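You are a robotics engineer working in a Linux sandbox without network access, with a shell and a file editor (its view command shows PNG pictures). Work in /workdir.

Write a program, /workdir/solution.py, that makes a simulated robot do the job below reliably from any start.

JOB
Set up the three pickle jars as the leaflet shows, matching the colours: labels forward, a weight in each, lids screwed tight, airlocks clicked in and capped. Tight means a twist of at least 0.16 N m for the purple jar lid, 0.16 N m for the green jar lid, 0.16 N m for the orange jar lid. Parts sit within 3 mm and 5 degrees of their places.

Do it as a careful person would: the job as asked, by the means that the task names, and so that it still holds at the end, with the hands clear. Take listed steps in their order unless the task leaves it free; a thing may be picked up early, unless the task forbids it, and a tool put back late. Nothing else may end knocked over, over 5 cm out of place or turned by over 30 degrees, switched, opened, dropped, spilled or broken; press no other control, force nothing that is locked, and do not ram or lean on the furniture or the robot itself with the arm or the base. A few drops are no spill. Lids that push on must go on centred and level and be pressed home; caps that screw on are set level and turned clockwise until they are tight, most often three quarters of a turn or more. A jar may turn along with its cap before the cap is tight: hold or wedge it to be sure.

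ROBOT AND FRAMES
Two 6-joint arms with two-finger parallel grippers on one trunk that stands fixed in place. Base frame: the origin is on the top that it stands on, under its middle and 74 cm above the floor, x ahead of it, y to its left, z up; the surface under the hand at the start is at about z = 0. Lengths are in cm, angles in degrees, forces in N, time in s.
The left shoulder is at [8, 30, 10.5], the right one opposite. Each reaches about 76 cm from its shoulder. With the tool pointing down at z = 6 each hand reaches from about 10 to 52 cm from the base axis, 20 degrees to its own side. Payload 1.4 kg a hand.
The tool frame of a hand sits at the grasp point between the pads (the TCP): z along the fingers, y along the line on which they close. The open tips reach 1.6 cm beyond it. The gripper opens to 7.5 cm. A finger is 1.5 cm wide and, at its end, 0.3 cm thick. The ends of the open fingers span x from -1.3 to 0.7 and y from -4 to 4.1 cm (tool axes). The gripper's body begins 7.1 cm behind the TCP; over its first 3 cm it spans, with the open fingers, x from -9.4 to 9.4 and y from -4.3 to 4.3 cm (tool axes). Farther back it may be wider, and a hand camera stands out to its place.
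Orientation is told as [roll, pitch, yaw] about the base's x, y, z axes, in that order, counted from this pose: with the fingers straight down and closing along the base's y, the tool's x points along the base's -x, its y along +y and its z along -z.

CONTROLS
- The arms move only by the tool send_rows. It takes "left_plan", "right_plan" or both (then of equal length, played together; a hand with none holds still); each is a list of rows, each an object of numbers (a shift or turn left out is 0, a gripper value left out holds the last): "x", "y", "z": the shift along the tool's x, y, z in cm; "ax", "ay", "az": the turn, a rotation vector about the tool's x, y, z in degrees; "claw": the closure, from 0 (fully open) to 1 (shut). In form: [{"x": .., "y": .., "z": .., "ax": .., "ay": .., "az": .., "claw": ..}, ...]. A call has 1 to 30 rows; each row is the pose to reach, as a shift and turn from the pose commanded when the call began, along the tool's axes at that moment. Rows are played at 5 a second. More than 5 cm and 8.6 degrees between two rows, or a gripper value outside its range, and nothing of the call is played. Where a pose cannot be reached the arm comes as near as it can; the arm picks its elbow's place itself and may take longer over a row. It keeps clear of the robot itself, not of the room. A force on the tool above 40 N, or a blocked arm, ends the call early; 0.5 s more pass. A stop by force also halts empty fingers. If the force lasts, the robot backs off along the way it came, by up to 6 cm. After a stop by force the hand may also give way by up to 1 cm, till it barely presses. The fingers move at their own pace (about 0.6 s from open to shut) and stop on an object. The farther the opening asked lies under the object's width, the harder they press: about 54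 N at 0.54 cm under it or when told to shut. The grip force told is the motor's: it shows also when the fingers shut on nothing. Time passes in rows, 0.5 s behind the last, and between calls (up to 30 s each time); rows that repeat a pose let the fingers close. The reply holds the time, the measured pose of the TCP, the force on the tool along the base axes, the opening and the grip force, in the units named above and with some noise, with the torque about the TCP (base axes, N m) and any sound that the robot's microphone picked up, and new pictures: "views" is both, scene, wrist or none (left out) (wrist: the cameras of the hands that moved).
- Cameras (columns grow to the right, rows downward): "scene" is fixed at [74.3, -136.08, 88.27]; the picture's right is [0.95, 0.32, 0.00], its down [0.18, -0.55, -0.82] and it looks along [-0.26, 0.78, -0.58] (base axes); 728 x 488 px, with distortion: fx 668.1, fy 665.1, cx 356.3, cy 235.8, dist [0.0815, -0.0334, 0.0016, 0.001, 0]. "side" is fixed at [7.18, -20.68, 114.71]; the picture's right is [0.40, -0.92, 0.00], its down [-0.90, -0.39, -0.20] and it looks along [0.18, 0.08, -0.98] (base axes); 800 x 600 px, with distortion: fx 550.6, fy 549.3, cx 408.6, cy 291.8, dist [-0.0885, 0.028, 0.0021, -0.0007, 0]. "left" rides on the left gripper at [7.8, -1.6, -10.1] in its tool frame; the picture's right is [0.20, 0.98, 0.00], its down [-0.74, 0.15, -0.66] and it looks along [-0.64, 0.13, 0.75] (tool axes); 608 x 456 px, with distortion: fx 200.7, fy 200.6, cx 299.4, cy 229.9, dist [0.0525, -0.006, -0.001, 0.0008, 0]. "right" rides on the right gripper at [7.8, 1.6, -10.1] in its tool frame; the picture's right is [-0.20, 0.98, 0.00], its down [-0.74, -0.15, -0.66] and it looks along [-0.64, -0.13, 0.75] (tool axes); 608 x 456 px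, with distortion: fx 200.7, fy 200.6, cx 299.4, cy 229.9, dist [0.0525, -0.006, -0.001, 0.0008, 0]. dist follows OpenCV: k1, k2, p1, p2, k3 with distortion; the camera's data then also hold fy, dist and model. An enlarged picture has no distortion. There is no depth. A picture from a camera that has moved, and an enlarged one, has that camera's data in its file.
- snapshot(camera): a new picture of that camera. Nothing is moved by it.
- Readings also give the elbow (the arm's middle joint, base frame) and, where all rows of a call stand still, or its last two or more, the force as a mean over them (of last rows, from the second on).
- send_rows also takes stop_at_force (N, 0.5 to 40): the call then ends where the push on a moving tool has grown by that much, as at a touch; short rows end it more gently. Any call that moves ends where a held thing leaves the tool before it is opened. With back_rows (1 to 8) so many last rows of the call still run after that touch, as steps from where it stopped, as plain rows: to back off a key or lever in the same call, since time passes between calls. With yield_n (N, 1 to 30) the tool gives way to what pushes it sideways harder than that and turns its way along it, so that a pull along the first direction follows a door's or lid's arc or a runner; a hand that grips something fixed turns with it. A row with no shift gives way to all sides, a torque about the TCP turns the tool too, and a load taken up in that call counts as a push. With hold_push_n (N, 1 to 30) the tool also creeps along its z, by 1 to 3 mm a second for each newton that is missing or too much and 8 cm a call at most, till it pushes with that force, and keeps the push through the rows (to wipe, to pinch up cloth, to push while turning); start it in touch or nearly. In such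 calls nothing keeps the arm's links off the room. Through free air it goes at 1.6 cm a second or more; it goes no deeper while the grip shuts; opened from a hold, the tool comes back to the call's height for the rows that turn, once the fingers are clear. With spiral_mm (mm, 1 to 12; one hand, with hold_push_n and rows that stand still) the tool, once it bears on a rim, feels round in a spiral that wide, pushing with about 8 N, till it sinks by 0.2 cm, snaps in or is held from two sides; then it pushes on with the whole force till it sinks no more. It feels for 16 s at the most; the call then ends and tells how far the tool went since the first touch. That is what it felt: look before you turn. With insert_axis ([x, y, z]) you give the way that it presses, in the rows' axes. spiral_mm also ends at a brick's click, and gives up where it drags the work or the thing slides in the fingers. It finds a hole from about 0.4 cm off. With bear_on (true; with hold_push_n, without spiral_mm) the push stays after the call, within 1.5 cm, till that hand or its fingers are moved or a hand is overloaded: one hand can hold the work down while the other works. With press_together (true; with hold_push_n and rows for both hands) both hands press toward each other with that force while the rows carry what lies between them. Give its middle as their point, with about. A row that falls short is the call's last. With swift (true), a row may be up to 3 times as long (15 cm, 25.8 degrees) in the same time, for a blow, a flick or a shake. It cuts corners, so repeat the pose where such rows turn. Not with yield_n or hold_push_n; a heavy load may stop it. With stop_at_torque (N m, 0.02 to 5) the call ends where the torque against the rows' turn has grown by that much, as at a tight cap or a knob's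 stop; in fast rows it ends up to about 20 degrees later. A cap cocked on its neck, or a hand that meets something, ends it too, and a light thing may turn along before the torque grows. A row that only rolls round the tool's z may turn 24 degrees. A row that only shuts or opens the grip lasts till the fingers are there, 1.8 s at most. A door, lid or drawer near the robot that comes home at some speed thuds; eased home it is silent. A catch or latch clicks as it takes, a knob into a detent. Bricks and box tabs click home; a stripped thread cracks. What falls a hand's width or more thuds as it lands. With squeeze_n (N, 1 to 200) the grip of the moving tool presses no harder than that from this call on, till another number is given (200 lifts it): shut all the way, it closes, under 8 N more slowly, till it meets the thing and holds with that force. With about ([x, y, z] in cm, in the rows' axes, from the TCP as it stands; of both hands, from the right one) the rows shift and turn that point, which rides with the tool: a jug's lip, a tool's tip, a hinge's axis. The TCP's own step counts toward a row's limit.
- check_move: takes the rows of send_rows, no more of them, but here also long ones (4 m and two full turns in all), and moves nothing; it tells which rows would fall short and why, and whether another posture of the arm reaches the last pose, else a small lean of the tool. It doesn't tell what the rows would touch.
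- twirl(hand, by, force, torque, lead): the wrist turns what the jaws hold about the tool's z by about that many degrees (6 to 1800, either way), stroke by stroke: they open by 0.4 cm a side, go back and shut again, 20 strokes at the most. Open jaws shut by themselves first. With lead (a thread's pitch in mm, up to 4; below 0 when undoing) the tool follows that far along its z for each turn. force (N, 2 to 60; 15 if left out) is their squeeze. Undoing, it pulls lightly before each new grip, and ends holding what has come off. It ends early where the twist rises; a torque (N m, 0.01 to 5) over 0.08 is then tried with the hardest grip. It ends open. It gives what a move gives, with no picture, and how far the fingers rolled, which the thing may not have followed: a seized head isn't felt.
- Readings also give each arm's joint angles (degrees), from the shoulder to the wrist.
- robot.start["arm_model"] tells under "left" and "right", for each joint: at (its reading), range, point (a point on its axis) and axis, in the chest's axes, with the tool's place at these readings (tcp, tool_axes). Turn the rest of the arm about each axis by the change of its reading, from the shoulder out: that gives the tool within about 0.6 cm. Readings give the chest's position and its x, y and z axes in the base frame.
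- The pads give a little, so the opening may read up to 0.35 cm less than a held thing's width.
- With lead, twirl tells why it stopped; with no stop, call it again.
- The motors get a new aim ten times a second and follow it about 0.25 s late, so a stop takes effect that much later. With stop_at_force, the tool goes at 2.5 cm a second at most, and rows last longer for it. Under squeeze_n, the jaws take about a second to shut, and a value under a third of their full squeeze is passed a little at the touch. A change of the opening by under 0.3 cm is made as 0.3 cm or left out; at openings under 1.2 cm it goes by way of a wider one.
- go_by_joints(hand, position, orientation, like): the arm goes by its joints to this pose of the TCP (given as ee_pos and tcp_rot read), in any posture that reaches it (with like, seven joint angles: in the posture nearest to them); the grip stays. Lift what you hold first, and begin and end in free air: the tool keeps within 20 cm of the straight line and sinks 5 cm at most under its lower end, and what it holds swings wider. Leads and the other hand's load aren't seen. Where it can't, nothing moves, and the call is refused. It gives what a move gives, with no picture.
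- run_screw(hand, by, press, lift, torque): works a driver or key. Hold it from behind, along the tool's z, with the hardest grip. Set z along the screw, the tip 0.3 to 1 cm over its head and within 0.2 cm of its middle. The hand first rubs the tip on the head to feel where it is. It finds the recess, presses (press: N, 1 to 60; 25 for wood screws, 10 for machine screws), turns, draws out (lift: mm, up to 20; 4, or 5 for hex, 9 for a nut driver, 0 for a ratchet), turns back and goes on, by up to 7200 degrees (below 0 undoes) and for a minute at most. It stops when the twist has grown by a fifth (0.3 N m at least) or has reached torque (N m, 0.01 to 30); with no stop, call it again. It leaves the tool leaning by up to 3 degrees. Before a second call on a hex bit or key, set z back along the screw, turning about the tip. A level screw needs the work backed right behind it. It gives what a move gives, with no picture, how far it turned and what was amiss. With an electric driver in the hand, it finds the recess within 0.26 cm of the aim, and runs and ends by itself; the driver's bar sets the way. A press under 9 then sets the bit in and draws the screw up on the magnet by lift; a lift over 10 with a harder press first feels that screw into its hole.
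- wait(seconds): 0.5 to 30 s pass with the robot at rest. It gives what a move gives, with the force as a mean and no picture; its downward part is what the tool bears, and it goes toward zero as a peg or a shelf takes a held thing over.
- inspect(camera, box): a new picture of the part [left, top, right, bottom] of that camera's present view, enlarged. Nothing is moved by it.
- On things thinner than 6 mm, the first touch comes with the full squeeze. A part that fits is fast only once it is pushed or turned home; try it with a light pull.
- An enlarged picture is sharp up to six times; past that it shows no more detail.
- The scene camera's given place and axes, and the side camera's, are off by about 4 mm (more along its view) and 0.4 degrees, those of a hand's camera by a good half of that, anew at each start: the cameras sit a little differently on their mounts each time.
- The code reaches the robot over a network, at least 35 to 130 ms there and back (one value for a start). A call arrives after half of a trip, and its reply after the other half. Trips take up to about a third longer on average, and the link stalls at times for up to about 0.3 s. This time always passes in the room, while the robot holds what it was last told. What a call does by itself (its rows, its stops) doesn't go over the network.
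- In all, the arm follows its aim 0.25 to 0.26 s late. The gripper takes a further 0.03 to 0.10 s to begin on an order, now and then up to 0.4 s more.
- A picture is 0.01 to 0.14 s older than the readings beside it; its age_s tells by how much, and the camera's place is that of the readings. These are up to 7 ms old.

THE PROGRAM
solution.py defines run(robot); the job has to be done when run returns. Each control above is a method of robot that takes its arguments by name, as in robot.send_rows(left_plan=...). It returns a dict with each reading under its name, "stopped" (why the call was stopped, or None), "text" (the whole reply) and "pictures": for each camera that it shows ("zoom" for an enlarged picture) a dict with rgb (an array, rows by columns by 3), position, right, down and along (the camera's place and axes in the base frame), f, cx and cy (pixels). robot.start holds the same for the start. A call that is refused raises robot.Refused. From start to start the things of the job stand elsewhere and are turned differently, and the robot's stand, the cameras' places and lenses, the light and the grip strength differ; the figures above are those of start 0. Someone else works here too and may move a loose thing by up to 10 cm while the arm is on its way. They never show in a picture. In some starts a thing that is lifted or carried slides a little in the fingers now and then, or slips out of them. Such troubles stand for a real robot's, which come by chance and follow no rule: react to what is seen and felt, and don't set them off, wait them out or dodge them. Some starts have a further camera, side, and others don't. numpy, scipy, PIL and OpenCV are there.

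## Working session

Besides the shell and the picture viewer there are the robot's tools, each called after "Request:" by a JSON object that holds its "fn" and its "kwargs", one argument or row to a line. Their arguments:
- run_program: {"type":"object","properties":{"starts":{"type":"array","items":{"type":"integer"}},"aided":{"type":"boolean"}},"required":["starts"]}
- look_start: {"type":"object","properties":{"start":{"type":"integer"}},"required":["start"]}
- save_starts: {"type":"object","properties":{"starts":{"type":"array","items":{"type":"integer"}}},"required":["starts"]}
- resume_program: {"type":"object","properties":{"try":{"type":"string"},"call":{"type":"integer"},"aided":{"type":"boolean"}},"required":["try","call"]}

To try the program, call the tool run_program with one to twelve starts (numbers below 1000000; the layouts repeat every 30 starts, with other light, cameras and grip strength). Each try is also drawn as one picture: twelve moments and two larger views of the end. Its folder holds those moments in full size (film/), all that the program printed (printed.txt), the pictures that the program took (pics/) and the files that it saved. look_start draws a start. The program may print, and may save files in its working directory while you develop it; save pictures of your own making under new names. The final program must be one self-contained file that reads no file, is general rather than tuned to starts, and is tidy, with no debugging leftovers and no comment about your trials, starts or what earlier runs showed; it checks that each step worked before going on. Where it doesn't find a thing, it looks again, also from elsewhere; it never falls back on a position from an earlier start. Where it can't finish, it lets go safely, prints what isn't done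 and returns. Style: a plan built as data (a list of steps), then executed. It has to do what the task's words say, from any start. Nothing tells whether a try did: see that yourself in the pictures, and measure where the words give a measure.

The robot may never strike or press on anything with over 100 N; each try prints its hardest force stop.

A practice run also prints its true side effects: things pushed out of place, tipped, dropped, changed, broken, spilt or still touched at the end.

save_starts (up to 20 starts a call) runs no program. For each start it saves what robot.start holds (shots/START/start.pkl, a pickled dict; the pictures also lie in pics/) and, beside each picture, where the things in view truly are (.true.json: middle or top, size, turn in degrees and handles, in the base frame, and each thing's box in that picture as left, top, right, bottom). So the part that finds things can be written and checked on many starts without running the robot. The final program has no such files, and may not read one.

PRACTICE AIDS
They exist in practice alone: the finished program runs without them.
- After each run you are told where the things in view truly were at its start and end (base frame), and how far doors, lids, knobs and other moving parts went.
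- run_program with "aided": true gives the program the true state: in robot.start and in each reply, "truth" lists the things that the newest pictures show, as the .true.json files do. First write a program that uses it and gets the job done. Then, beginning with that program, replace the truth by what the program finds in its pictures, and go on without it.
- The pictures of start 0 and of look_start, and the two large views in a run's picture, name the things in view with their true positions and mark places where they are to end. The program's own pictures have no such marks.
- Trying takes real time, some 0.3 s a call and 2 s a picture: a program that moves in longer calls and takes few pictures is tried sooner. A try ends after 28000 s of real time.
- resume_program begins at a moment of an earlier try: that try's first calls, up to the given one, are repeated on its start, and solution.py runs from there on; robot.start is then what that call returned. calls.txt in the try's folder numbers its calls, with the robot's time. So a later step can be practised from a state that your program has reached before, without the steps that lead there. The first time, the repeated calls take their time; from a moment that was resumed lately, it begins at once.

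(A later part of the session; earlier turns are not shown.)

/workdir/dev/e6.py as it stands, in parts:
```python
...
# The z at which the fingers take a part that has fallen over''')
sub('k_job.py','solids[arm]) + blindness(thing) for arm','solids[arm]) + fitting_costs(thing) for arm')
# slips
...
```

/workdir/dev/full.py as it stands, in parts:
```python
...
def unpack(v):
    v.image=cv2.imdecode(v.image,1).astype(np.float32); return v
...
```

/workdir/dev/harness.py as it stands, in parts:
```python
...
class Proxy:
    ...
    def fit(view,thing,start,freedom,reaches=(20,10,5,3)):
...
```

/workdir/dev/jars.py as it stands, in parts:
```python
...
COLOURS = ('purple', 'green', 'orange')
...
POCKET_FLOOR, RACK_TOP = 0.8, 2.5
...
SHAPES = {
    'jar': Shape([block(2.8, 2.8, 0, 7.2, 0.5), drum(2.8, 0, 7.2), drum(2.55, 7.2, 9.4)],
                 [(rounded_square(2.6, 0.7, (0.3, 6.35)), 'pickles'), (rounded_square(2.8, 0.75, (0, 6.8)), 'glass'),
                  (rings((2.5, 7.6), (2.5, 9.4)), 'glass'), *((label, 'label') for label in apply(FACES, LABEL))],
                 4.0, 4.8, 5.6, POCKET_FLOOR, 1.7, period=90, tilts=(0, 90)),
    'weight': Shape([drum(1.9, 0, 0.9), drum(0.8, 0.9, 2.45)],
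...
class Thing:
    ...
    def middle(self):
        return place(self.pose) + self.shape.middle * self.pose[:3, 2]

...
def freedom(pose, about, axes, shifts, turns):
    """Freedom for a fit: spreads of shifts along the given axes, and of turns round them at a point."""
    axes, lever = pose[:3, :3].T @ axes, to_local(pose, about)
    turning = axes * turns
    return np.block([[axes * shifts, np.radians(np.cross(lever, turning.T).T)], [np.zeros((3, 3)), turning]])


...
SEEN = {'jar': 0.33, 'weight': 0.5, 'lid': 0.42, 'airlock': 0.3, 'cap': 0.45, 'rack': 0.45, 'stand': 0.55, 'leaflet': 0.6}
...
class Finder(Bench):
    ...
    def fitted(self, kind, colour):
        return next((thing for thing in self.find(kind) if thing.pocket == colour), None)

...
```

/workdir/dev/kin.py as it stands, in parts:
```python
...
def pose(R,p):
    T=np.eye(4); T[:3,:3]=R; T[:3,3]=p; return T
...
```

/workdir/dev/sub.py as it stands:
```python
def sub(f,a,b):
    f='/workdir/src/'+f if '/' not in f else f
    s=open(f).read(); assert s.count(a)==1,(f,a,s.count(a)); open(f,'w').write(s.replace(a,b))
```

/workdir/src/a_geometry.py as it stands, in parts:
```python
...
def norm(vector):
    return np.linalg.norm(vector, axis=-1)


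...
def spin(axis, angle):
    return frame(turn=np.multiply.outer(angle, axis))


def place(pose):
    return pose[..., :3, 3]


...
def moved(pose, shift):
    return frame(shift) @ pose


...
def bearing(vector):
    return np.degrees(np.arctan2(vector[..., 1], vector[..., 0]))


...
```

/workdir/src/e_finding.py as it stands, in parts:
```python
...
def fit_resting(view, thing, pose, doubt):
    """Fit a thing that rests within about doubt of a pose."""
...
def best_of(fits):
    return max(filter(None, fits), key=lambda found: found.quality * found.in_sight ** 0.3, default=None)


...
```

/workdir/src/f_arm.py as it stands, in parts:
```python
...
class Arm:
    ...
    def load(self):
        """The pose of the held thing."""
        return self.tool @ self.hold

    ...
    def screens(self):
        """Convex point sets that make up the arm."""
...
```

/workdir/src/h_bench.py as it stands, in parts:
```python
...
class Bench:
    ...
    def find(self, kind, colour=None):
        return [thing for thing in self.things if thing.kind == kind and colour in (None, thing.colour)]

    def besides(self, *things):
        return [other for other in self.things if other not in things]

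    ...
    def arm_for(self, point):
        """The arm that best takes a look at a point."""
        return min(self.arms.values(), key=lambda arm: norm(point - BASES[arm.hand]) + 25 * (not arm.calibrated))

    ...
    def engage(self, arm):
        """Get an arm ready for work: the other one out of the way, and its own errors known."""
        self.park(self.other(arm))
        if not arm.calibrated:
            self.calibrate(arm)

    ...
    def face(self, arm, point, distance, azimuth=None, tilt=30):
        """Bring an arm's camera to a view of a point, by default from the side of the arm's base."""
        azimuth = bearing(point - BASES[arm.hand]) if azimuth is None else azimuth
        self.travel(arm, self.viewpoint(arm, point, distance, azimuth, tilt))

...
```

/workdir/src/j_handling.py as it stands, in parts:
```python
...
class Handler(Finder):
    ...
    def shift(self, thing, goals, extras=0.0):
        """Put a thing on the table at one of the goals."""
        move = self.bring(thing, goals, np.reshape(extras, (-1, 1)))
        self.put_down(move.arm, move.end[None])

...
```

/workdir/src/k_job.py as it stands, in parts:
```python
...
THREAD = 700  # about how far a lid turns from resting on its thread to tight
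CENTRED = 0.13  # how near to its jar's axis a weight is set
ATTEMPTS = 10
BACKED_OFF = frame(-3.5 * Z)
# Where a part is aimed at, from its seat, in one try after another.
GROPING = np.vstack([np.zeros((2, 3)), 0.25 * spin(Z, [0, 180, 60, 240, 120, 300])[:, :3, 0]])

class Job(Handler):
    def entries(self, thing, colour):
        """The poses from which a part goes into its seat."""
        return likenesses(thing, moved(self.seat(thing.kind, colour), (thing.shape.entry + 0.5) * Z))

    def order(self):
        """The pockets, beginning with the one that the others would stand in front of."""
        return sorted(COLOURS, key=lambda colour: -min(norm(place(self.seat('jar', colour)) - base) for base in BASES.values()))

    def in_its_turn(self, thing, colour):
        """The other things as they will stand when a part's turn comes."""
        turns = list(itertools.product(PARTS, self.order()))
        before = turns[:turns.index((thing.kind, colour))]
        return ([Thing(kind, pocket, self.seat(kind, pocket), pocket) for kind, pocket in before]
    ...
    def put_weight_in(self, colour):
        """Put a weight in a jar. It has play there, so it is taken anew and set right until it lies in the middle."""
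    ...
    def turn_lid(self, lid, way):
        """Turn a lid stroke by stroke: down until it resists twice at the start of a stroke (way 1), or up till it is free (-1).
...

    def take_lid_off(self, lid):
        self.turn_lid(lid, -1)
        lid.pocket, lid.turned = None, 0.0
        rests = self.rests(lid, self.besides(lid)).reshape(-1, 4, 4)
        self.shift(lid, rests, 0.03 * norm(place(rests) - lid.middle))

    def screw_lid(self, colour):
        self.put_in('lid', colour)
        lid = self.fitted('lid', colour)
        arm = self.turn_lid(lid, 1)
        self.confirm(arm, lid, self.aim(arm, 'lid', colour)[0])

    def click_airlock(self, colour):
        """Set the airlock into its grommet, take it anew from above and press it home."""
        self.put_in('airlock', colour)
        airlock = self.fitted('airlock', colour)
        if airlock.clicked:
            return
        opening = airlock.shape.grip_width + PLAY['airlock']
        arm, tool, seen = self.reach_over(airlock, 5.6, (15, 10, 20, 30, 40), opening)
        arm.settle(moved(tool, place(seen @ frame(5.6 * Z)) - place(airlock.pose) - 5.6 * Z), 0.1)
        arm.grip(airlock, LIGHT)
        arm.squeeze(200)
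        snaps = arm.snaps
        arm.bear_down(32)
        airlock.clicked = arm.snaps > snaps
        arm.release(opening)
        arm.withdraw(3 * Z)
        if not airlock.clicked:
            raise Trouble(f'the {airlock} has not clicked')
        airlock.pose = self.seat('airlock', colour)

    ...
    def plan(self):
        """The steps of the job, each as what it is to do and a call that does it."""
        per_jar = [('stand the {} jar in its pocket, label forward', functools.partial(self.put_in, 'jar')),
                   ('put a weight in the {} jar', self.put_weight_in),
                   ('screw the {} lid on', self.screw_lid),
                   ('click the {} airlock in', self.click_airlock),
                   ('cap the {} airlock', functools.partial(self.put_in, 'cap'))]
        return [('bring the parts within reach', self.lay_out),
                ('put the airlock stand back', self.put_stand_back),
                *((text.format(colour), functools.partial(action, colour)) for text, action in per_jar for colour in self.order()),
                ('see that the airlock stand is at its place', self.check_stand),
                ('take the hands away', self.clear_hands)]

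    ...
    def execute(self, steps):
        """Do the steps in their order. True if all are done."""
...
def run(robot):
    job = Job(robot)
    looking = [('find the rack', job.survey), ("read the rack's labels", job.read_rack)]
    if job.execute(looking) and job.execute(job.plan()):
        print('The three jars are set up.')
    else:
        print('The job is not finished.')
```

```bash
cd /workdir; cat src/f_arm.py; cat dev/full.py; cat dev/lowview.py
```

```text
# ---------------------------------------------------------------- driving an arm

GENTLE = 9.0  # the force at which a careful move stops
LIGHT = 6.0  # a squeeze under which the pads give way before a jar tips


def rows_to(start, aims):
    return [dict(zip(('x', 'y', 'z', 'ax', 'ay', 'az'), map(float, row))) for row in between(start, np.array(aims))]


def read_pose(reply, hand):
    pose = frame(reply[f'{hand}_ee_pos'])
    pose[:3, :3] = Rotation.from_euler('xyz', reply[f'{hand}_tcp_rot'], degrees=True).as_matrix()
    return pose @ FINGERS_DOWN


def white_balance(rgb):
    """Channel gains that make the picture's pale parts neutral."""
    pixels = rgb[::3, ::3].reshape(-1, 3) + 1.0
    pixels = pixels[(pixels.max(1) > 60) & (pixels.max(1) < 235)]
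    gains = np.ones(3)
    for spread in (0.3, 0.15, 0.08):
        even = pixels * gains
        pale = even[np.ptp(even, axis=1) < spread * even.max(1)]
        if len(pale) > 100:
            gains /= np.median(pale / pale.mean(1, keepdims=True), 0)
    return gains


def zoom_box(view, points, margin=8):
    """The part of a picture, with the picture's proportions, that holds these points."""
    pixels = np.clip(view.pixel(points), 0, view.size)
    share = np.clip(((np.ptp(pixels, axis=0) + 2 * margin) / view.size).max(), 0.17, 1)
    corner = np.clip((pixels.min(0) + pixels.max(0) - share * view.size) / 2, 0, (1 - share) * view.size)
    return [int(value) for value in (*corner, *(corner + share * view.size))]


class FixedCamera:
    def __init__(self, robot, name):
        self.robot, self.name = robot, name
        self.picture = robot.start['pictures'][name]
        self.balance = white_balance(self.picture['rgb'])
        self.pose = camera_pose(self.picture)

    def look(self, points=None):
        """A view; if points are given, enlarged to their part of the picture."""
        if points is None:
            picture = self.robot.snapshot(camera=self.name)['pictures'][self.name]
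        else:
            box = zoom_box(View(self.picture, self.pose, self.balance), points)
            picture = self.robot.inspect(camera=self.name, box=box)['pictures']['zoom']
        return View(picture, self.pose, self.balance)


class Arm:
    """One arm. Its methods take and give true tool poses; its reading is what the motors tell."""

    def __init__(self, robot, hand, calibration):
        self.robot, self.hand, self.calibration = robot, hand, calibration
        self.take(robot.start)
        self.picture = robot.start['pictures'][hand]
        self.balance = white_balance(self.picture['rgb'])
        calibration.mounts[hand] = np.linalg.inv(self.reading) @ camera_pose(self.picture)
        self.held = None
        self.hold = self.first_hold = None  # the held thing's pose in the tool frame: now, and when it was gripped
        self.calibrated = False
        self.snaps = 0  # how many have been heard
        self.shunned = []  # tool poses from which something has gone wrong

    def take(self, reply):
        self.reading = read_pose(reply, self.hand)
        self.opening = reply[f'{self.hand}_grip_width']
        self.force = np.array(reply[f'{self.hand}_contact_force'])
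        self.gripping = reply[f'{self.hand}_finger_force'] > 3

    @property
    def tool(self):
        return self.calibration.tool(self.hand, self.reading)

    @property
    def joints(self):
        return backward(self.hand, self.reading)

    @property
    def camera(self):
        return self.calibration.camera(self.hand, self.reading)

    @property
    def load(self):
        """The pose of the held thing."""
        return self.tool @ self.hold

    def pushing(self, force):
        """Options that keep a push straight down through a call."""
        return {'hold_push_n': force, 'insert_axis': (-self.reading[2, :3]).tolist()}

    def send(self, rows, **options):
        """Play rows. Returns why they were stopped, or None."""
        reply = self.robot.send_rows(**{f'{self.hand}_plan': rows}, **options)
        self.take(reply)
        self.snaps += 'snap' in reply['text'].partition('heard:')[2].partition('\n')[0]
        return reply['stopped'] or ('a pose is out of reach' if 'out of reach' in reply['text'] else None)

    def follow(self, tools, **options):
        """Go through these poses. Returns why the arm stopped short, or None."""
        joints = self.calibration.joints(self.hand, tools, JOINT_LOW[2] + 3)
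        aims = forward(self.hand, np.clip(joints, 1.5 - JOINT_HIGH, JOINT_HIGH - 1.5))
        stopped = None
        while len(aims) and not stopped:
            aims = np.concatenate([line(*pair, 4, 8) for pair in zip([self.reading, *aims], aims)])
            stopped = self.send(rows_to(self.reading, aims[:30]), **options)
            aims = aims[30:]
        return stopped

    def move(self, tool, step=1.0, **options):
        return self.follow(line(self.tool, tool, step), **options)

    def settle(self, tool, tolerance):
        """Go gently to a pose close by, and correct until the readings agree with it."""
        stops = 0
        for _ in range(7):
            way, off = between(self.tool, tool), place(tool) - place(self.tool)
            if stops == 3 or norm(off[:2]) < tolerance and abs(off[2]) < max(tolerance, 0.15) and norm(way[3:]) < 1:
                break
            share = max(0.5, 1 - 0.12 / max(norm(off), 0.01))
            stops += bool(self.move(self.tool @ frame(share * way[:3], way[3:]), 0.5, stop_at_force=GENTLE))
            self.check_load()
        if norm(place(tool) - place(self.tool)) > tolerance + 0.3:
            raise Trouble(f'the {self.hand} hand is held back')

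    def press(self, force):
        self.send([{}] * 6, **self.pushing(force))

    def bear_down(self, most):
        """Press straight down, ever harder, until there is a snap or the force is most; then ease off."""
        start, joints, snaps = self.reading, self.joints, self.snaps
        aim = start
        for force in np.arange(4, 1.8 * most, 2.5):
            aim, before = strained(self.hand, joints, -force * Z), aim
            if self.send(rows_to(before, [aim] * 3)):
                return
            if self.snaps > snaps or self.force[2] > most:
                break
        self.send(rows_to(aim, line(aim, start, 0.3, 1.0)[-30:]))

    def withdraw(self, way):
        """Move off by a shift, also after a push that has left the arm strained."""
        goal = moved(self.tool, way)
        if not self.move(goal) and norm(place(self.tool) - place(goal)) > 0.4:
            self.move(goal)

    def set_opening(self, width):
        if abs(self.opening - width) > 0.15:
            rows = [{'claw': float(np.clip(1 - width / FULLY_OPEN, 0, 1))}] * 2
            self.send(rows, **({'squeeze_n': 40} if width < self.opening else {}))

    def squeeze(self, force):
        self.send([{'claw': 1.0}] * 3, squeeze_n=force)

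    def release(self, width):
        """Open from a slack grip, so that a tipped jar settles softly: a jolt would shift the weight in it."""
        self.squeeze(1)
        self.set_opening(width)

    def grip(self, thing, squeeze, width=None):
        """Shut the fingers, and check that they stop at the thing's width."""
        self.send([{'claw': 1.0}] * 5, squeeze_n=squeeze)
        if abs(self.opening + 0.1 - (width or thing.shape.grip_width)) > 0.4:
            raise Trouble(f'the fingers did not close on the {thing}')

    @property
    def has_lost_load(self):
        return self.held is not None and self.opening < 0.6 * self.held.shape.grip_width

    def check_load(self):
        if self.has_lost_load:
            raise Slipped(f'the {self.held} has slipped out of the fingers')

    def look(self, points=None):
        """A view from the hand's camera; if points are given, enlarged to their part of the picture."""
        if points is None:
            picture = self.robot.snapshot(camera=self.hand)['pictures'][self.hand]
        else:
            whole = View(self.picture, self.camera, self.balance)
            picture = self.robot.inspect(camera=self.hand, box=zoom_box(whole, points))['pictures']['zoom']
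        self.reading = camera_pose(picture) @ np.linalg.inv(self.calibration.mounts[self.hand])
        return View(picture, self.camera, self.balance)

    def screens(self):
        """Convex point sets that make up the arm."""
        upper, fore, wrist, _ = links(self.hand, backward(self.hand, self.tool))
        hand = (*finger_points(self.opening), grid((-9.8, 0.5), (-4.4, 4.4), (-7.2, -9.3)), rings((3, -9), (3, -19)) - 4.4 * X)
        return [apply(self.tool, points) for points in hand] + [
            apply(wrist, grid((-9, 3), (-3, 3), (-2, 10))), apply(fore, rings((3.5, -3), (3.5, FOREARM + 3))),
            apply(upper, rings((4, -3), (4, UPPER_ARM + 3))), BASES[self.hand] + rings((5, -10.5), (5, 3))]


"""Runs the built program with logging; the truth (aided) is used for the log only."""
from harness import *
import jars
from jars import *
def pack(view):
    v=View.__new__(View); v.__dict__.update(view.__dict__)
    v.image=cv2.imencode('.png',np.clip(view.image,0,255).round().astype(np.uint8))[1]; return v
def unpack(v):
    v.image=cv2.imdecode(v.image,1).astype(np.float32); return v
def instrument(P):
    os.makedirs('fits',exist_ok=True); rec=[]; of=jars.fit
    def fit(view,thing,*a,**k):
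        f=of(view,thing,*a,**k); rec.append((view,thing,f,a)); return f
    jars.fit=fit
    def note(tag,view,thing,f,start,ok,extra=''):
        t=P.true(thing) if thing.kind in NAMES_KINDS else None
        mid=place(f.pose)+f.pose[:3,2]*{'jar':4.7,'weight':1.225}.get(thing.kind,thing.shape.middle)
        P.say(f'  {tag}',thing,'ok' if ok else 'NO','q %.2f vis %.2f'%(f.quality,f.in_sight),np.array(f.by_piece) if tag=='identify' else '','moved',between(start,f.pose).round(1),'at',mid,'lean %.1f'%lean(f.pose),*(['err',mid-t['centre'],'tilt',t['tilt'],'yaw',t['yaw'],'%.0f'%bearing(f.pose[:3,2 if thing.kind=='airlock' else 0])] if t else []),extra)
        im=dbg.draw(view,thing,start,k=1,col=(255,0,0)); im=dbg.draw(view,thing,f.pose,im,k=1)
        fn=f'fits/{P.n:04d}_{tag}_{thing.kind}'; Image.fromarray(im).save(fn+'.jpg',quality=85)
        pickle.dump((pack(view),thing,start,f,t),open(fn+'.pkl','wb'))
    def wrap(cls,name,getthing):
        f0=getattr(cls,name)
        def g(s,*a,**k):
            rec.clear(); th=getthing(s,*a); start=None if th is None else (a[0].load if name=='measure_held' else th.pose).copy()
            r=f0(s,*a,**k)
            if name=='identify':
                for kind in PARTS:
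                    c=[x for x in rec if x[1].kind==kind]
                    if c:
                        b=best_of(x[2] for x in c); view,thing,_,aa=next(x for x in c if x[2] is b); thing=Thing(kind,thing.colour,b.pose)
                        note(name,view,thing,b,aa[0],r[0] is not None and r[0].kind==kind,'merit %.2f'%r[1])
            elif rec:
                b=best_of(x[2] for x in rec); note(name,rec[0][0],th,b,start,r is not None and r is not False,getattr(a[0],'name',getattr(a[0],'hand',''))+(f' labels {np.round(th.labels,1)}' if th.kind=='jar' else ''))
            return r
        setattr(cls,name,g)
    wrap(Job,'measure',lambda s,eye,th,*a:th); wrap(Job,'measure_held',lambda s,arm:arm.held); wrap(Job,'sight_rack',lambda s,arm:s.find('rack')[0]); wrap(Job,'identify',lambda s,*a:None)
    trace(P,Job,['survey','search','lay_out','pick','put_down','drag','clear_for','read_rack','check_stand','get_at','put_in','put_weight_in','take_lid_off','turn_lid','screw_lid','click_airlock','put_stand_back','calibrate','recover','set_upright','set_aside','lose','clear_hands'])
    osk=Job.sink
    def sink(s,arm,seat):
        r=osk(s,arm,seat); P.say('SINK',arm.held,r,place(arm.load)-place(seat)-SETTING[arm.held.kind][2]*Z); return r
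    Job.sink=sink
    ooc=Job.off_centre
    def off_centre(s,arm,w):
        r=ooc(s,arm,w); t=P.true(w); j=P.true(s.fitted('jar',w.pocket))
        P.say('OFF',None if r[1] is None else r[1][:2],'true',(np.array(t['centre'])-j['centre'])[:2] if t and j else None); return r
    Job.off_centre=off_centre
    oa=Job.attempt
    def attempt(s,action):
        def act():
            try: return action()
            except (Trouble,P.Refused) as e: P.troubles.append(f'{P.n}: {e}'); raise
        s.step=getattr(s,'step',-3)+1; checkpoint(P,s,f'{s.step:02d}_{P.n}') if s.step>=0 else None
        P.say('cpu %.0f'%time.process_time()); return oa(s,act)
    Job.attempt=attempt; P.troubles=[]
    os_=Job.search
    def search(s):
        os_(s)
        for th in s.things:
            c=[t for t in P.all if NAMES.get(t['name'])==(th.kind,th.colour)]
            if c and th.kind!='leaflet':
                t=min(c,key=lambda t:norm(np.array(t['centre'])-th.middle)); e=norm((th.middle-t['centre'])[:2])
                if e>1.6: P.say('BAD',th,th.middle,t); P.troubles.append(f'{P.n}: BAD {th} {e:.1f}')
    Job.search=search
NAMES_KINDS=(*PARTS,'stand')
def finish(P):
    print('calls',P.n,'t',P.last_t,'cpu %.0f'%time.process_time(),'MB',__import__('resource').getrusage(0).ru_maxrss//1024,*P.troubles[:14],sep=' | ')
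def run(robot,no_side=False):
    if no_side: robot.start['pictures'].pop('side',None)
    P=Proxy(robot); instrument(P); oi=Job.__init__
    def init(s,r): oi(s,r); P.B=s
    Job.__init__=init
    try: jars.run(P)
    except Capped: print('CAPPED')
    finally: finish(P)
def resume(robot,path,upto=None):
    P,B,_=restore(robot,path); instrument(P); k=B.step; B.step-=1
    try: B.execute(B.plan()[k:upto])
    finally: finish(P)
from full import *
def run(robot,cp):
    P,B,_=restore(robot,cp); import harness; harness.CAP=5000; os.makedirs('low',exist_ok=True)
    arm=B.arms['right']
    for colour in COLOURS:
        w=B.fitted('weight',colour); jar=B.fitted('jar',colour)
        if not B.fitted('lid',colour): continue
        for k,(turn,tilt,d) in enumerate([(-45,50,7),(0,50,7),(45,50,7),(45,40,7),(-45,60,8)]):
            try: B.face(arm,w.middle,d,bearing(jar.pose[:3,1])+turn,tilt)
            except Trouble as e: P.say('!!',e); continue
            pts=jar.points(); pts=pts[pts[:,2]>4]
            v=B.view(arm,w,pts+0.3*np.sign(pts-w.middle))
            tw,tj=P.true(w),P.true(jar)
            pickle.dump((pack(v),w,jar,B.fitted('lid',colour),tw,tj),open(f'low/{colour}{k}.pkl','wb'))
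            Image.fromarray(v.image.__class__ and cv2.imdecode(pack(v).image,1)).save(f'low/{colour}{k}.jpg')
            P.say('LOW',colour,k,to_local(w.pose,place(v.pose)),tw and tw['centre'],tj and tj['centre'])
    instrument(P); lid=B.fitted('lid','green'); P.say('turned',lid.turned)
    try:
        B.take_lid_off(lid); B.put_weight_in('green'); B.screw_lid('green')
    finally: finish(P)
```

```bash
cd /workdir; cp -r src src_039; cat > dev/e7.py <<'EOF'
from sub import sub
sub('k_job.py', '''CENTRED = 0.13  # how near to its jar's axis a weight is set
''', '''CENTRED = 0.13  # how near to its jar's axis a weight is set
SHIFTED = 0.24  # from how far off that axis it is set anew, though the lid is on
''')
sub('k_job.py', '''class Job(Handler):
''', '''class Job(Handler):
    def __init__(self, robot):
        super().__init__(robot)
        self.reopened = None  # the colour of a jar that is being opened and closed again

''')
sub('k_job.py', '''    def take_lid_off(self, lid):
        self.turn_lid(lid, -1)
        lid.pocket, lid.turned = None, 0.0
        rests = self.rests(lid, self.besides(lid)).reshape(-1, 4, 4)
        self.shift(lid, rests, 0.03 * norm(place(rests) - lid.middle))

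''', '''    def take_lid_off(self, colour):
        lid, = self.find('lid', colour)
        if lid.pocket:
            self.turn_lid(lid, -1)
            lid.pocket, lid.turned = None, 0.0
        if place(lid.pose)[2] > POCKET_FLOOR + SHAPES['jar'].grip_z:
            rests = self.rests(lid, self.besides(lid)).reshape(-1, 4, 4)
            self.shift(lid, rests, 0.03 * norm(place(rests) - lid.middle))

''')
sub('k_job.py', '''    def click_airlock(self, colour):
''', '''    def under_lid(self, colour):
        """How far a weight lies from the axis of its closed jar, as it is seen through the glass from the sides."""
        weight, lid = self.fitted('weight', colour), self.fitted('lid', colour)
        points = np.vstack([weight.points(), lid.points()])
        arm = self.arm_for(weight.middle)
        self.engage(arm)
        stiffness, pull, sightings = np.eye(2) / 0.4 ** 2, np.zeros(2), 0
        for turn in (-50, 50, 0, -25, 25):
            self.face(arm, weight.middle, 7, bearing(weight.pose[:3, 1]) + turn, 40)
            view = self.view(arm, lid, points + np.sign(points - weight.middle))
            top = best_of(fit_resting(view, lid, moved(lid.pose, shift), 0.3) for shift in GROPING[1:])
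            view.screens.append(lid.points(top.pose))
            starts = moved(weight.pose, place(top.pose) - place(lid.pose) + GROPING[1:])
            disc = best_of(fit(view, weight, start, freedom(start, place(start), np.eye(3), [0.25, 0.25, 0.05], [0.3] * 3),
                               (10, 6, 4, 3)) for start in starts)
            if top.quality > SEEN['lid'] - 0.1 and disc.quality > SEEN['weight']:
                axes = spin(Z, bearing(place(disc.pose) - place(view.pose)))[:2, :2] / [0.15, 0.05]  # along the view, and across
                stiffness += axes @ axes.T
                pull += axes @ axes.T @ (place(disc.pose) - place(top.pose))[:2]
                sightings += 1
            if sightings >= 2 and abs(norm(np.linalg.solve(stiffness, pull)) - SHIFTED) > 0.06:
                break
        return norm(np.linalg.solve(stiffness, pull))

    def check_weight(self, colour):
        """Open a jar, set its weight right and close it again, if the weight has shifted while the lid went on."""
        for _ in range(3):
            if self.reopened != colour and self.under_lid(colour) < SHIFTED:
                return
            self.reopened = colour
            self.take_lid_off(colour)
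            self.put_weight_in(colour)
            self.screw_lid(colour)
            self.reopened = None

    def click_airlock(self, colour):
''')
sub('k_job.py', '''                   ('screw the {} lid on', self.screw_lid),
''', '''                   ('screw the {} lid on', self.screw_lid),
                   ('see that the weight lies in the middle of the {} jar', self.check_weight),
''')
EOF
cd dev; python e7.py; ./build.sh; cat build.sh; cat harness.py; cat mockjob.py
```

```text
#!/bin/bash
cd /workdir/src; cat [a-z]_*.py > /workdir/dev/jars.py
import sys, os, time, pickle, numpy as np, cv2
sys.path.insert(0,'/workdir/dev')
import jars as J, dbg
from PIL import Image
np.set_printoptions(precision=2,suppress=True,linewidth=220)
cv2.setNumThreads(1)
NAMES={'jar of cabbage':('jar','purple'),'jar of beans':('jar','green'),'jar of carrots':('jar','orange'),'pickle weight':('weight',None),'airlock cap':('cap',None),'leaflet':('leaflet',None),'airlock stand':('stand',None)}
for c in J.COLOURS: NAMES[c+' jar lid']=('lid',c); NAMES[c+' airlock']=('airlock',c)
def from_truth(t):
    k,c=NAMES[t['name']]; x,y,z=t['centre']
    if k=='airlock':
        T=J.frame([x,y,z],t['yaw']*J.Z)@J.spin(J.Y,t['tilt'])@J.spin(J.Z,180)@J.frame(-3.35*J.Z)
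    else: T=J.frame([x,y,t['foot_top_z'][0]],t['yaw']*J.Z)
    return J.Thing(k,c,T)
CAP=1700
class Capped(Exception): pass
class Proxy:
    def __init__(s,robot,n=0):
        s.robot=robot; s.start=robot.start; s.Refused=robot.Refused; s.n=n; s.truth=robot.start.get('truth') or []; s.log=open('log.txt','a'); s.last=None; s.last_t=0; s.B=None; s.all=list(s.truth)
    def say(s,*a):
        print(f'[{s.n}]',*a,file=s.log,flush=True)
    def __getattr__(s,name):
        f=getattr(s.robot,name)
        def call(**kw):
            if s.n>=CAP: raise Capped
            r=f(**kw); s.n+=1; s.last=r; s.last_t=r.get('t',s.last_t)
            if r.get('pictures') and r.get('truth'): s.watch(r['truth'])
            if r.get('pictures') and r.get('truth'): s.truth=r['truth']; s.all=s.truth+[t for t in s.all if not any(u['name']==t['name'] and (np.linalg.norm(np.subtract(u['centre'],t['centre']))<1 or t['name'] not in('pickle weight','airlock cap')) for u in s.truth)]
            extra=[l for l in r['text'].split('\n') if l and not l.startswith(('t:','left_','right_','chest','right joints allow','left joints allow','truth'))]
            if name not in('snapshot','inspect'):
                h='left' if 'left_plan' in kw or kw.get('hand')=='left' else 'right'
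                o={k:(v if not k.endswith('plan') else len(v)) for k,v in kw.items()}
                s.say(name,o,'t',r.get('t'),'pos',r.get(h+'_ee_pos'),'F',r.get(h+'_mean force') or r.get(h+'_contact_force'),'T',r.get(h+'_ft_torque'),'w',r.get(h+'_grip_width'),r.get(h+'_finger_force'),*(['STOP',r['stopped']] if r['stopped'] else []),*extra)
            return r
        return call
    def watch(s,truth):
        for t in truth:
            c=[u for u in s.all if u['name']==t['name']]
            if not c or 'centre' not in t: continue
            u=min(c,key=lambda u:np.linalg.norm(np.subtract(u['centre'],t['centre'])))
            d=np.linalg.norm(np.subtract(u['centre'],t['centre']))
            held=[a.held for a in getattr(s.B,'arms',{}).values() if a.held]
            if (d>0.05 or abs(u.get('tilt',0)-t.get('tilt',0))>1 or abs(J.wrapped(u['yaw']-t['yaw']))>2) and not any(NAMES.get(t['name'])==(h.kind,h.colour) and np.linalg.norm(h.middle[:2]-t['centre'][:2])<3 for h in held):
                s.say('   ~',t['name'],u['centre'],'->',t['centre'],'yaw',u['yaw'],t['yaw'],'tilt',t.get('tilt'))
    def true(s,thing):
        c=[t for t in s.truth if NAMES.get(t['name'])==(thing.kind,thing.colour)]
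        if not c: return None
        return min(c,key=lambda t:np.linalg.norm(np.array(t['centre'])-thing.middle))
def hook(P,save_views=True):
    of=J.fit
    os.makedirs('fits',exist_ok=True); cnt=[0]
    def fit(view,thing,start,freedom,reaches=(20,10,5,3)):
        f=of(view,thing,start,freedom,reaches)
        t=P.true(thing); cnt[0]+=1
        mid=J.place(f.pose)+f.pose[:3,2]*{'jar':4.7,'weight':1.225}.get(thing.kind,thing.shape.middle)
        P.say('  fit',thing,'q %.2f'%f.quality,'vis %.2f'%f.in_sight,'moved',J.between(start,f.pose),'at',mid,'lean %.1f'%J.lean(f.pose),*(['err',mid-t['centre'],'tilt',t['tilt'],'yaw',t['yaw'],'%.1f'%J.bearing(f.pose[:3,2 if thing.kind=='airlock' else 0])] if t else []))
        if save_views:
            im=dbg.draw(view,thing,start,k=1,col=(255,0,0)); im=dbg.draw(view,thing,f.pose,im,k=1)
            Image.fromarray(im).save(f'fits/{P.n:04d}_{cnt[0]:03d}_{thing.kind}.jpg',quality=90)
            v=J.View.__new__(J.View); v.__dict__.update(view.__dict__); v.image=np.clip(view.image,0,255).round().astype(np.uint8)
            pickle.dump((v,thing,start,freedom,reaches,t),open(f'fits/{P.n:04d}_{cnt[0]:03d}_{thing.kind}.pkl','wb'))
        return f
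    J.fit=fit
def link(B,P):
    B.robot=P
    if P: P.B=B
    for a in [*B.arms.values(),*getattr(B,'cameras',[])]: a.robot=P
def checkpoint(P,B,name,extra=None):
    link(B,None); pickle.dump((P.n,B,extra),open(f'cp_{name}.pkl','wb')); link(B,P)
    P.say('CHECKPOINT',name)
def restore(robot,path):
    n,B,extra=pickle.load(open(path,'rb')); P=Proxy(robot,n); link(B,P)
    return P,B,extra
def trace(P,cls,names):
    for name in names:
        def wrap(f,name):
            def g(s,*a,**k):
                def short(x):
                    if isinstance(x,J.Thing): return f'{x}@{x.middle}'
                    if isinstance(x,J.Arm): return x.hand
                    if isinstance(x,J.FixedCamera): return x.name
                    if isinstance(x,np.ndarray) and x.shape==(4,4): return str(J.place(x))
                    if isinstance(x,J.Move): return f'Move({x.arm.hand} cost {x.cost:.1f} {"final" if x.final else "via"} to {J.place(x.end)} tilts {180-J.lean(x.tools)})'
                    if isinstance(x,J.Drag): return f'Drag({x.arm.hand} cost {x.cost:.1f} gain {x.gain} tilt {180-J.lean(x.hook):.0f})'
                    if isinstance(x,np.ndarray): return f'arr{x.shape}' if x.size>3 else str(x)
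                    if isinstance(x,list): return str([short(y) for y in x])
                    return str(x)
                P.say('==',name,*map(short,a))
                try: return f(s,*a,**k)
                except J.Trouble as e: P.say('!!',name,e); raise
            g.__name__=name
            return g
        setattr(cls,name,wrap(getattr(cls,name),name))
import sys,time; sys.path.insert(0,'/workdir/dev')
from harness import *
from jars import *
import mock, common, jars
BIG=pickle.load(open('/workdir/dev/big.pkl','rb'))
YAWS=pickle.load(open('/workdir/dev/yaws.pkl','rb'))
def true_things(i):
    th=[]
    for j in [i]+([i+30] if i<10 else []):
      for t in common.truth(j):
        if (YAWS.get((i,t['name']),t['yaw'])-t['yaw'])%180==90: t=dict(t,yaw=YAWS[i,t['name']])
        x=from_truth(t)
        if x.kind=='leaflet': continue
        if not any(o.kind==x.kind and o.colour==x.colour and norm(o.middle-x.middle)<1 for o in th): th.append(x)
    return th
class MockJob(Job):
    def say(s,*a): print(*a,file=s.out,flush=True)
    def measure(s,arm,thing,doubt=1.0): return thing.pose
    def measure_held(s,arm): return True
    def sight_rack(s,arm): return s.calibration.rack()
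    def review(s,*a): pass
    def search(s): pass
    def seek_large(s,*a): return True
    def read_label(s,jar): return 0
    def confirm(s,*a): pass
    def centre(s,*a): pass
    def sink(s,arm,seat): super().sink(arm,seat); return True
    def pick(s,thing,move):
        s.say('   pick',thing,move.arm.hand,'cost %.1f'%move.cost,'final' if move.final else 'via',thing.middle,'->',place(move.end),'tilts',180-lean(move.tools)); s.picks+=1; s.worst=max(s.worst,move.cost)
        return super().pick(thing,move)
    def drag(s,thing,drag):
        s.say('   drag',thing,drag.arm.hand,'cost %.1f'%drag.cost,thing.middle,drag.gain); s.drags+=1
        return super().drag(thing,drag)
    def clear_for(s,thing,action,blockers):
        s.say('   clear for',thing,[str(b) for b in blockers]); s.clears+=1
        return super().clear_for(thing,action,blockers)
    def stroke(s,arm,lid,point):
        t=super().stroke(arm,lid,point); s.say('   stroke',arm.hand,len(t)*5,'tilt %.0f'%(180-lean(t[0]))); s.short=min(s.short,len(t)*5); return t
    def attempt(s,action):
        def act():
            try: return action()
            except Trouble as e: s.say('   !!',e); s.troubles.append(str(e)); raise
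        s.say(getattr(action,'func',action).__name__,getattr(action,'args',''),'calls',s.robot.calls,'cpu %.0f'%(time.process_time()-s.t0))
        return super().attempt(act)
def grip(arm,thing,squeeze,width=None): arm.set_opening(width or thing.shape.grip_width)
def bear(arm,most): arm.snaps+=1
ofollow=Arm.follow
def follow(arm,tools,**o):
    if 'stop_at_torque' in o:
        arm.k=getattr(arm,'k',0)+1
        if arm.k%4 in(3,0): return 'torque'
    return ofollow(arm,tools,**o)
Arm.squeeze=lambda arm,force: None
Arm.grip=grip; Arm.bear_down=bear; Arm.follow=follow
def setup(i,out=sys.stdout):
    R=mock.Mock(i); B=MockJob(R); B.picks=B.drags=B.clears=B.worst=0; B.short=999; B.out=out; B.troubles=[]; B.t0=time.process_time()
    B.things=true_things(i); d=BIG[i]; cam='scene' if i in(24,) else 'side'
    rack=d[cam].pose; leaf=max((d.get((c,'leaflet')) for c in('side','scene') if d.get((c,'leaflet'))),key=lambda f:f.quality).pose
    if (place(leaf)-place(rack))@rack[:3,1]<0: rack=rack@spin(Z,180)
    B.calibration.state[-3:]=*place(rack)[:2],bearing(rack[:3,0]); B.things+=[Thing('rack',None,B.calibration.rack()),Thing('leaflet',None,leaf)]
    if not B.find('stand') and d.get((cam,'stand')): B.things.append(Thing('stand',None,d[cam,'stand'].pose))
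    B.pockets=dict(zip(COLOURS,POCKETS)); B.homes=[Thing('stand',None,t.pose) for t in B.find('stand')]; B.fence_in(); return R,B
def one(i):
    with open(f'/tmp/mock{i}.txt','w') as out:
        try:
            R,B=setup(i,out); miss=B.missing()
            for kind,colour in miss: B.things.append(Thing(kind,colour,resting(Thing(kind,colour,np.eye(4)),np.array([[20.+7*len(B.missing()),-45]]),[0])[0,0]))
            B.engage(B.arms['right'])
            with contextlib.redirect_stdout(out): ok=B.execute(B.plan())
            r=f'{i} {"ok" if ok else "FAIL"} missing {len(miss)} calls {R.calls} rows {R.rows} cpu {time.process_time()-B.t0:.0f} picks {B.picks} drags {B.drags} clears {B.clears} worst {B.worst:.1f} stroke {B.short} left {B.arms["left"].calibrated} {B.troubles[:3]}'
        except Exception as e:
            import traceback; traceback.print_exc(file=out); r=f'{i} EXC {e!r}'
    print(r,flush=True)
if __name__=='__main__':
    from multiprocessing import Pool
    ids=[int(a) for a in sys.argv[1:]] or range(30)
    with Pool(2) as p: list(p.imap_unordered(one,ids))
```

```bash
cd /workdir; cat src/e_finding.py; cat src/a_geometry.py | sed -n 1,110p
```

```text
# ---------------------------------------------------------------- finding things in pictures

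def stances(kind, tilts=None):
    """The poses in which a thing leans so (by default: as usual) with its middle over the origin."""
    shape, step = SHAPES[kind], 15.0 if kind in PARTS else 5.0
    return np.concatenate([spin(Z, np.arange(0, 360 if tilt % 180 else shape.period, step)) @ stance(kind, tilt)
                           for tilt in tilts or shape.tilts[:1]])


@functools.cache
def probes(kind):
    """Points inside the part of a thing that has its colour, and points round that part."""
    shape = SHAPES[kind]
    pieces = [points for points, look in shape.pieces if look == shape.pieces[0][1]]
    inner = np.vstack([points - 0.35 * np.clip(points - points.mean(0), -1, 1) for points in pieces])
    whole = np.vstack(pieces)
    x, y, _ = np.abs(whole).max(0) + 1.0
    if kind == 'leaflet':
        inner = apply(BOARD @ frame([0, 0, 15.2], 90 * X), border(19.5, 13.7))
        outer = apply(BOARD @ frame([0, 0, 15.2], 90 * X), border(23, 17.2))
    elif kind in ('rack', 'stand'):
        outer = border(x, y) + 0.8 * Z
    else:
        outer = rings(*((x * (1.2 if kind == 'jar' else 1), z) for z in np.quantile(whole[:, 2], (0.2, 0.6))))[::3]
    return np.random.default_rng(0).permutation(inner)[:56], outer


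def border(half_x, half_y):
    """Points round a level rectangle."""
    along = np.linspace(-1, 1, 10)
    return np.vstack([grid(along, (-1, 1), (0,)), grid((-1, 1), along, (0,))]) * [half_x, half_y, 0]


def likeness(view, thing):
    """A picture of how much the pixels look like the thing; nothing where they are screened."""
    if thing.kind in ('weight', 'cap', 'leaflet'):
        image = 1.5 * np.log((view.image * np.float32([1, 1.05, 1.2])).min(-1) + 20)  # they are a warm white
    elif (thing.kind, thing.colour) == ('airlock', 'orange'):  # wood in the shade has its hue, but is duller
        image = tint(view.image, thing.colour) * np.ptp(view.image, axis=-1) / 110
    else:
        image = tint(view.image, thing.colour or 'wood', faint=thing.kind == 'airlock')
    for screen in view.screens:
        hull = view.hull(screen)
        if len(hull) > 2:
            cv2.fillConvexPoly(image, np.clip(view.pixel(hull), -9999, 9999).round().astype(np.int32), np.nan)
    return np.pad(image, 1, constant_values=np.nan)


def contrasts(view, image, kind, poses, step=1):
    """For each pose, by how much more a likeness picture holds inside the thing than round it."""
    def values(points):
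        points = apply(poses, points[::step])
        pixels = np.where(view.depth(points)[..., None] > 1, view.pixel(points), -1)
        x, y = np.moveaxis(np.clip(pixels.round() + 1, 0, view.size + 1).astype(int), -1, 0)
        return np.sort(image[y, x], -1)

    def share(values, part):
        return np.take_along_axis(values, (part * np.isfinite(values).sum(-1, keepdims=True)).astype(int), -1)[..., 0]

    inner, outer = map(values, probes(kind))
    inside = np.mean([share(inner, part) for part in (0.05, 0.15, 0.3, 0.5, 0.7)], 0)
    outside = np.mean([share(outer, part) for part in (0.3, 0.45, 0.6, 0.75, 0.85)], 0)
    in_sight = np.isfinite(inner).mean(-1) * np.isfinite(outer).mean(-1)
    return np.nan_to_num((inside - outside) * ramp(in_sight, 0.1, 1) ** 0.4)


def likely_poses(view, thing, poses, count, apart):
    """Those of the poses that suit the picture best and lie apart."""
    image = likeness(view, thing)
    poses = poses[view.shows(view.pixel(place(poses)), -view.size.max()) & (view.depth(place(poses)) > 1)]
    if len(poses) > 20000:
        poses = poses[np.argsort(-contrasts(view, image, thing.kind, poses, 7))[:10000]]
    scores = contrasts(view, image, thing.kind, poses)
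    ends = apply(poses, np.array([[0, 0, 0], [0, 0, 2 * thing.shape.middle], [thing.shape.period / 40, 0, 0]]))
    chosen = []
    while len(chosen) < count and scores.max(initial=0) > 0.08:
        best = scores.argmax()
        chosen.append(poses[best])
        scores[norm(ends - ends[best]).max(1) < apart] = 0
    return chosen


def spread(poses, spots):
    return moved(poses, spots[:, None]).reshape(-1, 4, 4)


def fit_resting(view, thing, pose, doubt):
    """Fit a thing that rests within about doubt of a pose."""
    middle = place(pose @ frame(thing.shape.middle * Z))
    tilt = 2.5 if thing.kind == 'airlock' or lean(pose) > 60 else 4 if lean(pose) > 5 else 1.5 if thing.pocket else 0.05
    turn = 0.01 if thing.kind in ROUND and abs(pose[2, 2]) > 0.9 else (6 if thing.kind in PARTS else 2.5) * doubt
    far = view.depth(middle) > 40
    leeway = freedom(pose, middle, np.eye(3), [doubt, doubt, 0.05 if far else 0.3], [tilt, tilt, turn])
    return fit(view, thing, pose, leeway, search_reaches(2 * doubt * view.focal[0] / view.depth(middle)))


def best_of(fits):
    return max(filter(None, fits), key=lambda found: found.quality * found.in_sight ** 0.3, default=None)


def locate(view, thing, poses, count, apart):
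    """The best fit of a thing that begins at one of the likeliest of these poses, or None."""
    return best_of(fit_resting(view, thing, pose, apart / 2) for pose in likely_poses(view, thing, poses, count, apart))


def slide(hold, later):
    """How far a thing has slid and turned at the pads from one hold to another."""
    change = between(frame(Z), later @ np.linalg.inv(hold) @ frame(Z))
    return norm(change[:3]), norm(change[3:])


def fit_held(view, thing, tool, hold, first_hold):
    """Fit a thing that may have slid and turned between the pads."""
    pads = tool @ frame(Z)

    def fit_from(pose, play, reaches):
        leeway = freedom(pose, place(pads), tool[:3, :3], [0.3 * play, 0.15, 0.3 * play], [0.4, 3.0 * play, 0.4])
        return fit(view, thing, pose, leeway, reaches)

    slides = grid(np.linspace(-1.2, 1.2, 9), (0,), np.linspace(-1.2, 1.2, 9), (0,), np.linspace(-30, 30, 13), (0,))
    poses = pads @ frame(slides[:, :3], slides[:, 3:]) @ frame(-Z) @ hold
    unmoved = fit_from(tool @ hold, 1, (20, 10, 6, 4))
    starts = [*moved(tool @ first_hold, np.outer((0, -0.7, -2), Z)), *likely_poses(view, thing, poses, 3, 0.4)]
    others = [fit_from(pose, 2, (48, 32, 20, 10, 6, 4)) for pose in starts]

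    def merit(found):
        shift, turn = slide(first_hold, np.linalg.inv(tool) @ found.pose)
        return found.quality * ramp(found.in_sight, 0, unmoved.in_sight + 1e-9) + 0.03 * (found is unmoved) - 0.03 * shift - 0.005 * turn

    return max([unmoved, *others], key=merit)


def face_colours(view, pose, xs, y, zs):
    """The colours on a patch of a thing's front face, and how clearly (0 to 1) the view shows them."""
    points = apply(pose, grid(xs, (y,), zs))
    pixels = view.pixel(points)
    seen = view.shows(pixels) & ~view.hides(points) & (view.depth(points) > 1)
    square_on = unit(points.mean(0) - place(view.pose)) @ pose[:3, 1]
    return view.sample(pixels[:, None])[seen], ramp(square_on, 0.2, 0.55) * ramp(seen.mean(), 0.3, 0.9)


def note_labels(view, jar, found):
    """Add what a fit shows to the evidence for each face of a jar: above 0 if it looks labelled, below if not."""
    if lean(found.pose) > 30:
        return
    evidence = []
    for pose, outlined in zip(found.pose @ FACES, ramp(np.array(found.by_piece[-4:]), 0.3, 0.6)):
        colours, clarity = face_colours(view, pose, np.linspace(-1.5, 1.5, 9), -2.8, np.linspace(3.5, 4.7, 5))
        evidence.append(clarity and clarity * (2 * outlined - (1 - outlined) * ramp(tint(colours, jar.colour).mean(), 0.2, 0.5)))
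    jar.labels = np.clip(jar.labels + np.array(evidence), -1, 2)


def rack_labels(view, pose):
    """For the rack's front and back and each pocket along it, how much the label there has each colour."""
    labels = np.zeros((2, 3, 3))
    for side, pocket in itertools.product(range(2), range(3)):
        colours, clarity = face_colours(view, pose @ spin(Z, 180 * side), POCKETS[pocket] + np.linspace(-3, 3, 25), -4.5,
                                        np.linspace(0.6, 1.9, 6))
        labels[side, pocket] = [clarity and clarity * tint(colours, colour).mean() for colour in COLOURS]
    return labels


"""Set up three pickle jars in their rack: jars, weights, lids, airlocks, caps.

Lengths are in cm and angles in degrees. A pose is a 4 x 4 matrix in the base
frame; most functions also take stacks of poses.
"""
import collections
import contextlib
import functools
import itertools
import math
from dataclasses import dataclass, field

import cv2
import numpy as np
from scipy.spatial import ConvexHull
from scipy.spatial.transform import Rotation

X, Y, Z = np.eye(3)


class Trouble(Exception):
    """A step did not go as it should; the text says how."""


class NotFound(Trouble):
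    """A whole search has not turned up all the parts."""


class Slipped(Trouble):
    """The fingers have lost their load."""


class Askew(Trouble):
    """The arm cannot make up for the way its load sits in the fingers."""


# ---------------------------------------------------------------- geometry

def norm(vector):
    return np.linalg.norm(vector, axis=-1)


def unit(vector):
    return vector / np.maximum(norm(vector), 1e-9)[..., None]


def ramp(value, zero, one):
    return np.clip((value - zero) / (one - zero), 0, 1)


def grid(*axes):
    """All combinations of the axes' values, one to a row."""
    return np.stack(np.meshgrid(*axes, indexing='ij'), -1).reshape(-1, len(axes)).astype(float)


def frame(position=(0, 0, 0), turn=(0, 0, 0)):
    """The pose with this position and rotation vector."""
    position, turn = np.broadcast_arrays(np.asarray(position, float), np.asarray(turn, float))
    pose = np.zeros(turn.shape[:-1] + (4, 4))
    matrix = Rotation.from_rotvec(np.radians(turn).reshape(-1, 3)).as_matrix()
    pose[..., :3, :3] = matrix.reshape(turn.shape + (3,))
    pose[..., :3, 3] = position
    pose[..., 3, 3] = 1
    return pose


def spin(axis, angle):
    return frame(turn=np.multiply.outer(angle, axis))


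def place(pose):
    return pose[..., :3, 3]


def turn_of(pose):
    turn = Rotation.from_matrix(pose[..., :3, :3].reshape(-1, 3, 3)).as_rotvec(degrees=True)
    return turn.reshape(pose.shape[:-2] + (3,))


def between(start, end):
    """Shift and turn from one pose to another, in the first one's axes."""
    step = np.linalg.inv(start) @ end
    return np.concatenate([place(step), turn_of(step)], -1)


def apply(pose, points):
    return points @ np.swapaxes(pose[..., :3, :3], -1, -2) + place(pose)[..., None, :]


def to_local(pose, points):
    return (points - place(pose)) @ pose[:3, :3]


def moved(pose, shift):
    return frame(shift) @ pose


def turned(pose, turn, about):
    """The pose turned by a rotation vector of the base frame about a point."""
    return frame(about, turn) @ frame(-np.asarray(about)) @ pose


def swung(pose, angles):
    """The pose turned about the vertical through its origin."""
    return turned(pose, np.multiply.outer(angles, Z), place(pose))


def lean(pose):
    """The angle between the pose's z and the vertical."""
    return np.degrees(np.arccos(np.clip(pose[..., 2, 2], -1, 1)))
```

```bash
cd /workdir; cat > dev/e8.py <<'EOF'
from sub import sub
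sub('k_job.py', '''        self.reopened = None  # the colour of a jar that is being opened and closed again
''', '''        self.reopened = None  # the colour of a jar that is being opened and closed again
        self.flaws = []  # what has been done, but not as well as asked
''')
sub('k_job.py', '''        for _ in range(3):
            if self.reopened != colour and self.under_lid(colour) < SHIFTED:
                return
            self.reopened = colour
''', '''        for count in itertools.count():
            if self.reopened != colour and self.under_lid(colour) < SHIFTED + 0.02 * count:
                return
            if count == 3:
                return self.flaws.append(f'The weight in the {colour} jar does not stay in the middle.')
            self.reopened = colour
''')
sub('k_job.py', '''    if job.execute(looking) and job.execute(job.plan()):
        print('The three jars are set up.')
    else:
        print('The job is not finished.')''', '''    if job.execute(looking) and job.execute(job.plan()) and not job.flaws:
        print('The three jars are set up.')
    else:
        print(*job.flaws, 'The job is not finished.', sep='\\n')''')
EOF
cd dev; python e8.py; ./build.sh
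cat > undertest.py <<'EOF'
from full import *
import glob
for colour in COLOURS:
  data=[pickle.load(open(f,'rb')) for f in sorted(glob.glob(f'/workdir/runs/039_start70/low/{colour}*.pkl'))]
  for d in data: unpack(d[0])
  for order in ([0,3,1,2],[3,0,1],[0,2,1],[1,3,0],[0,1,2]):
    v,w,jar,lid,tw,tj=data[0]
    class F:
        n=0
        def fitted(s,k,c): return {'weight':w,'lid':lid}[k]
        def arm_for(s,p): return None
        def engage(s,a): pass
        def face(s,*a): pass
        def view(s,*a):
            v=data[order[s.n%len(order)]][0]; s.n+=1
            v.screens=[x for x in v.screens if norm(x.mean(0)-lid.middle)>1.5]; return v
    f=F(); r=Job.under_lid(f,colour); print(colour,order,'%.2f'%r,'views',f.n,'true %.2f'%norm((np.array(tw['centre'])-tj['centre'])[:2]))
EOF
OMP_NUM_THREADS=1 python undertest.py
```

```text
purple [0, 3, 1, 2] 0.21 views 5 true 0.10
purple [3, 0, 1] 0.22 views 5 true 0.10
purple [0, 2, 1] 0.00 views 5 true 0.10
purple [1, 3, 0] 0.22 views 5 true 0.10
purple [0, 1, 2] 0.00 views 5 true 0.10
green [0, 3, 1, 2] 0.31 views 2 true 0.28
green [3, 0, 1] 0.31 views 2 true 0.28
green [0, 2, 1] 0.30 views 3 true 0.28
green [1, 3, 0] 0.31 views 2 true 0.28
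green [0, 1, 2] 0.32 views 2 true 0.28
orange [0, 3, 1, 2] 0.05 views 4 true 0.00
orange [3, 0, 1] 0.07 views 4 true 0.00
orange [0, 2, 1] 0.04 views 5 true 0.00
orange [1, 3, 0] 0.07 views 5 true 0.00
orange [0, 1, 2] 0.04 views 5 true 0.00
```

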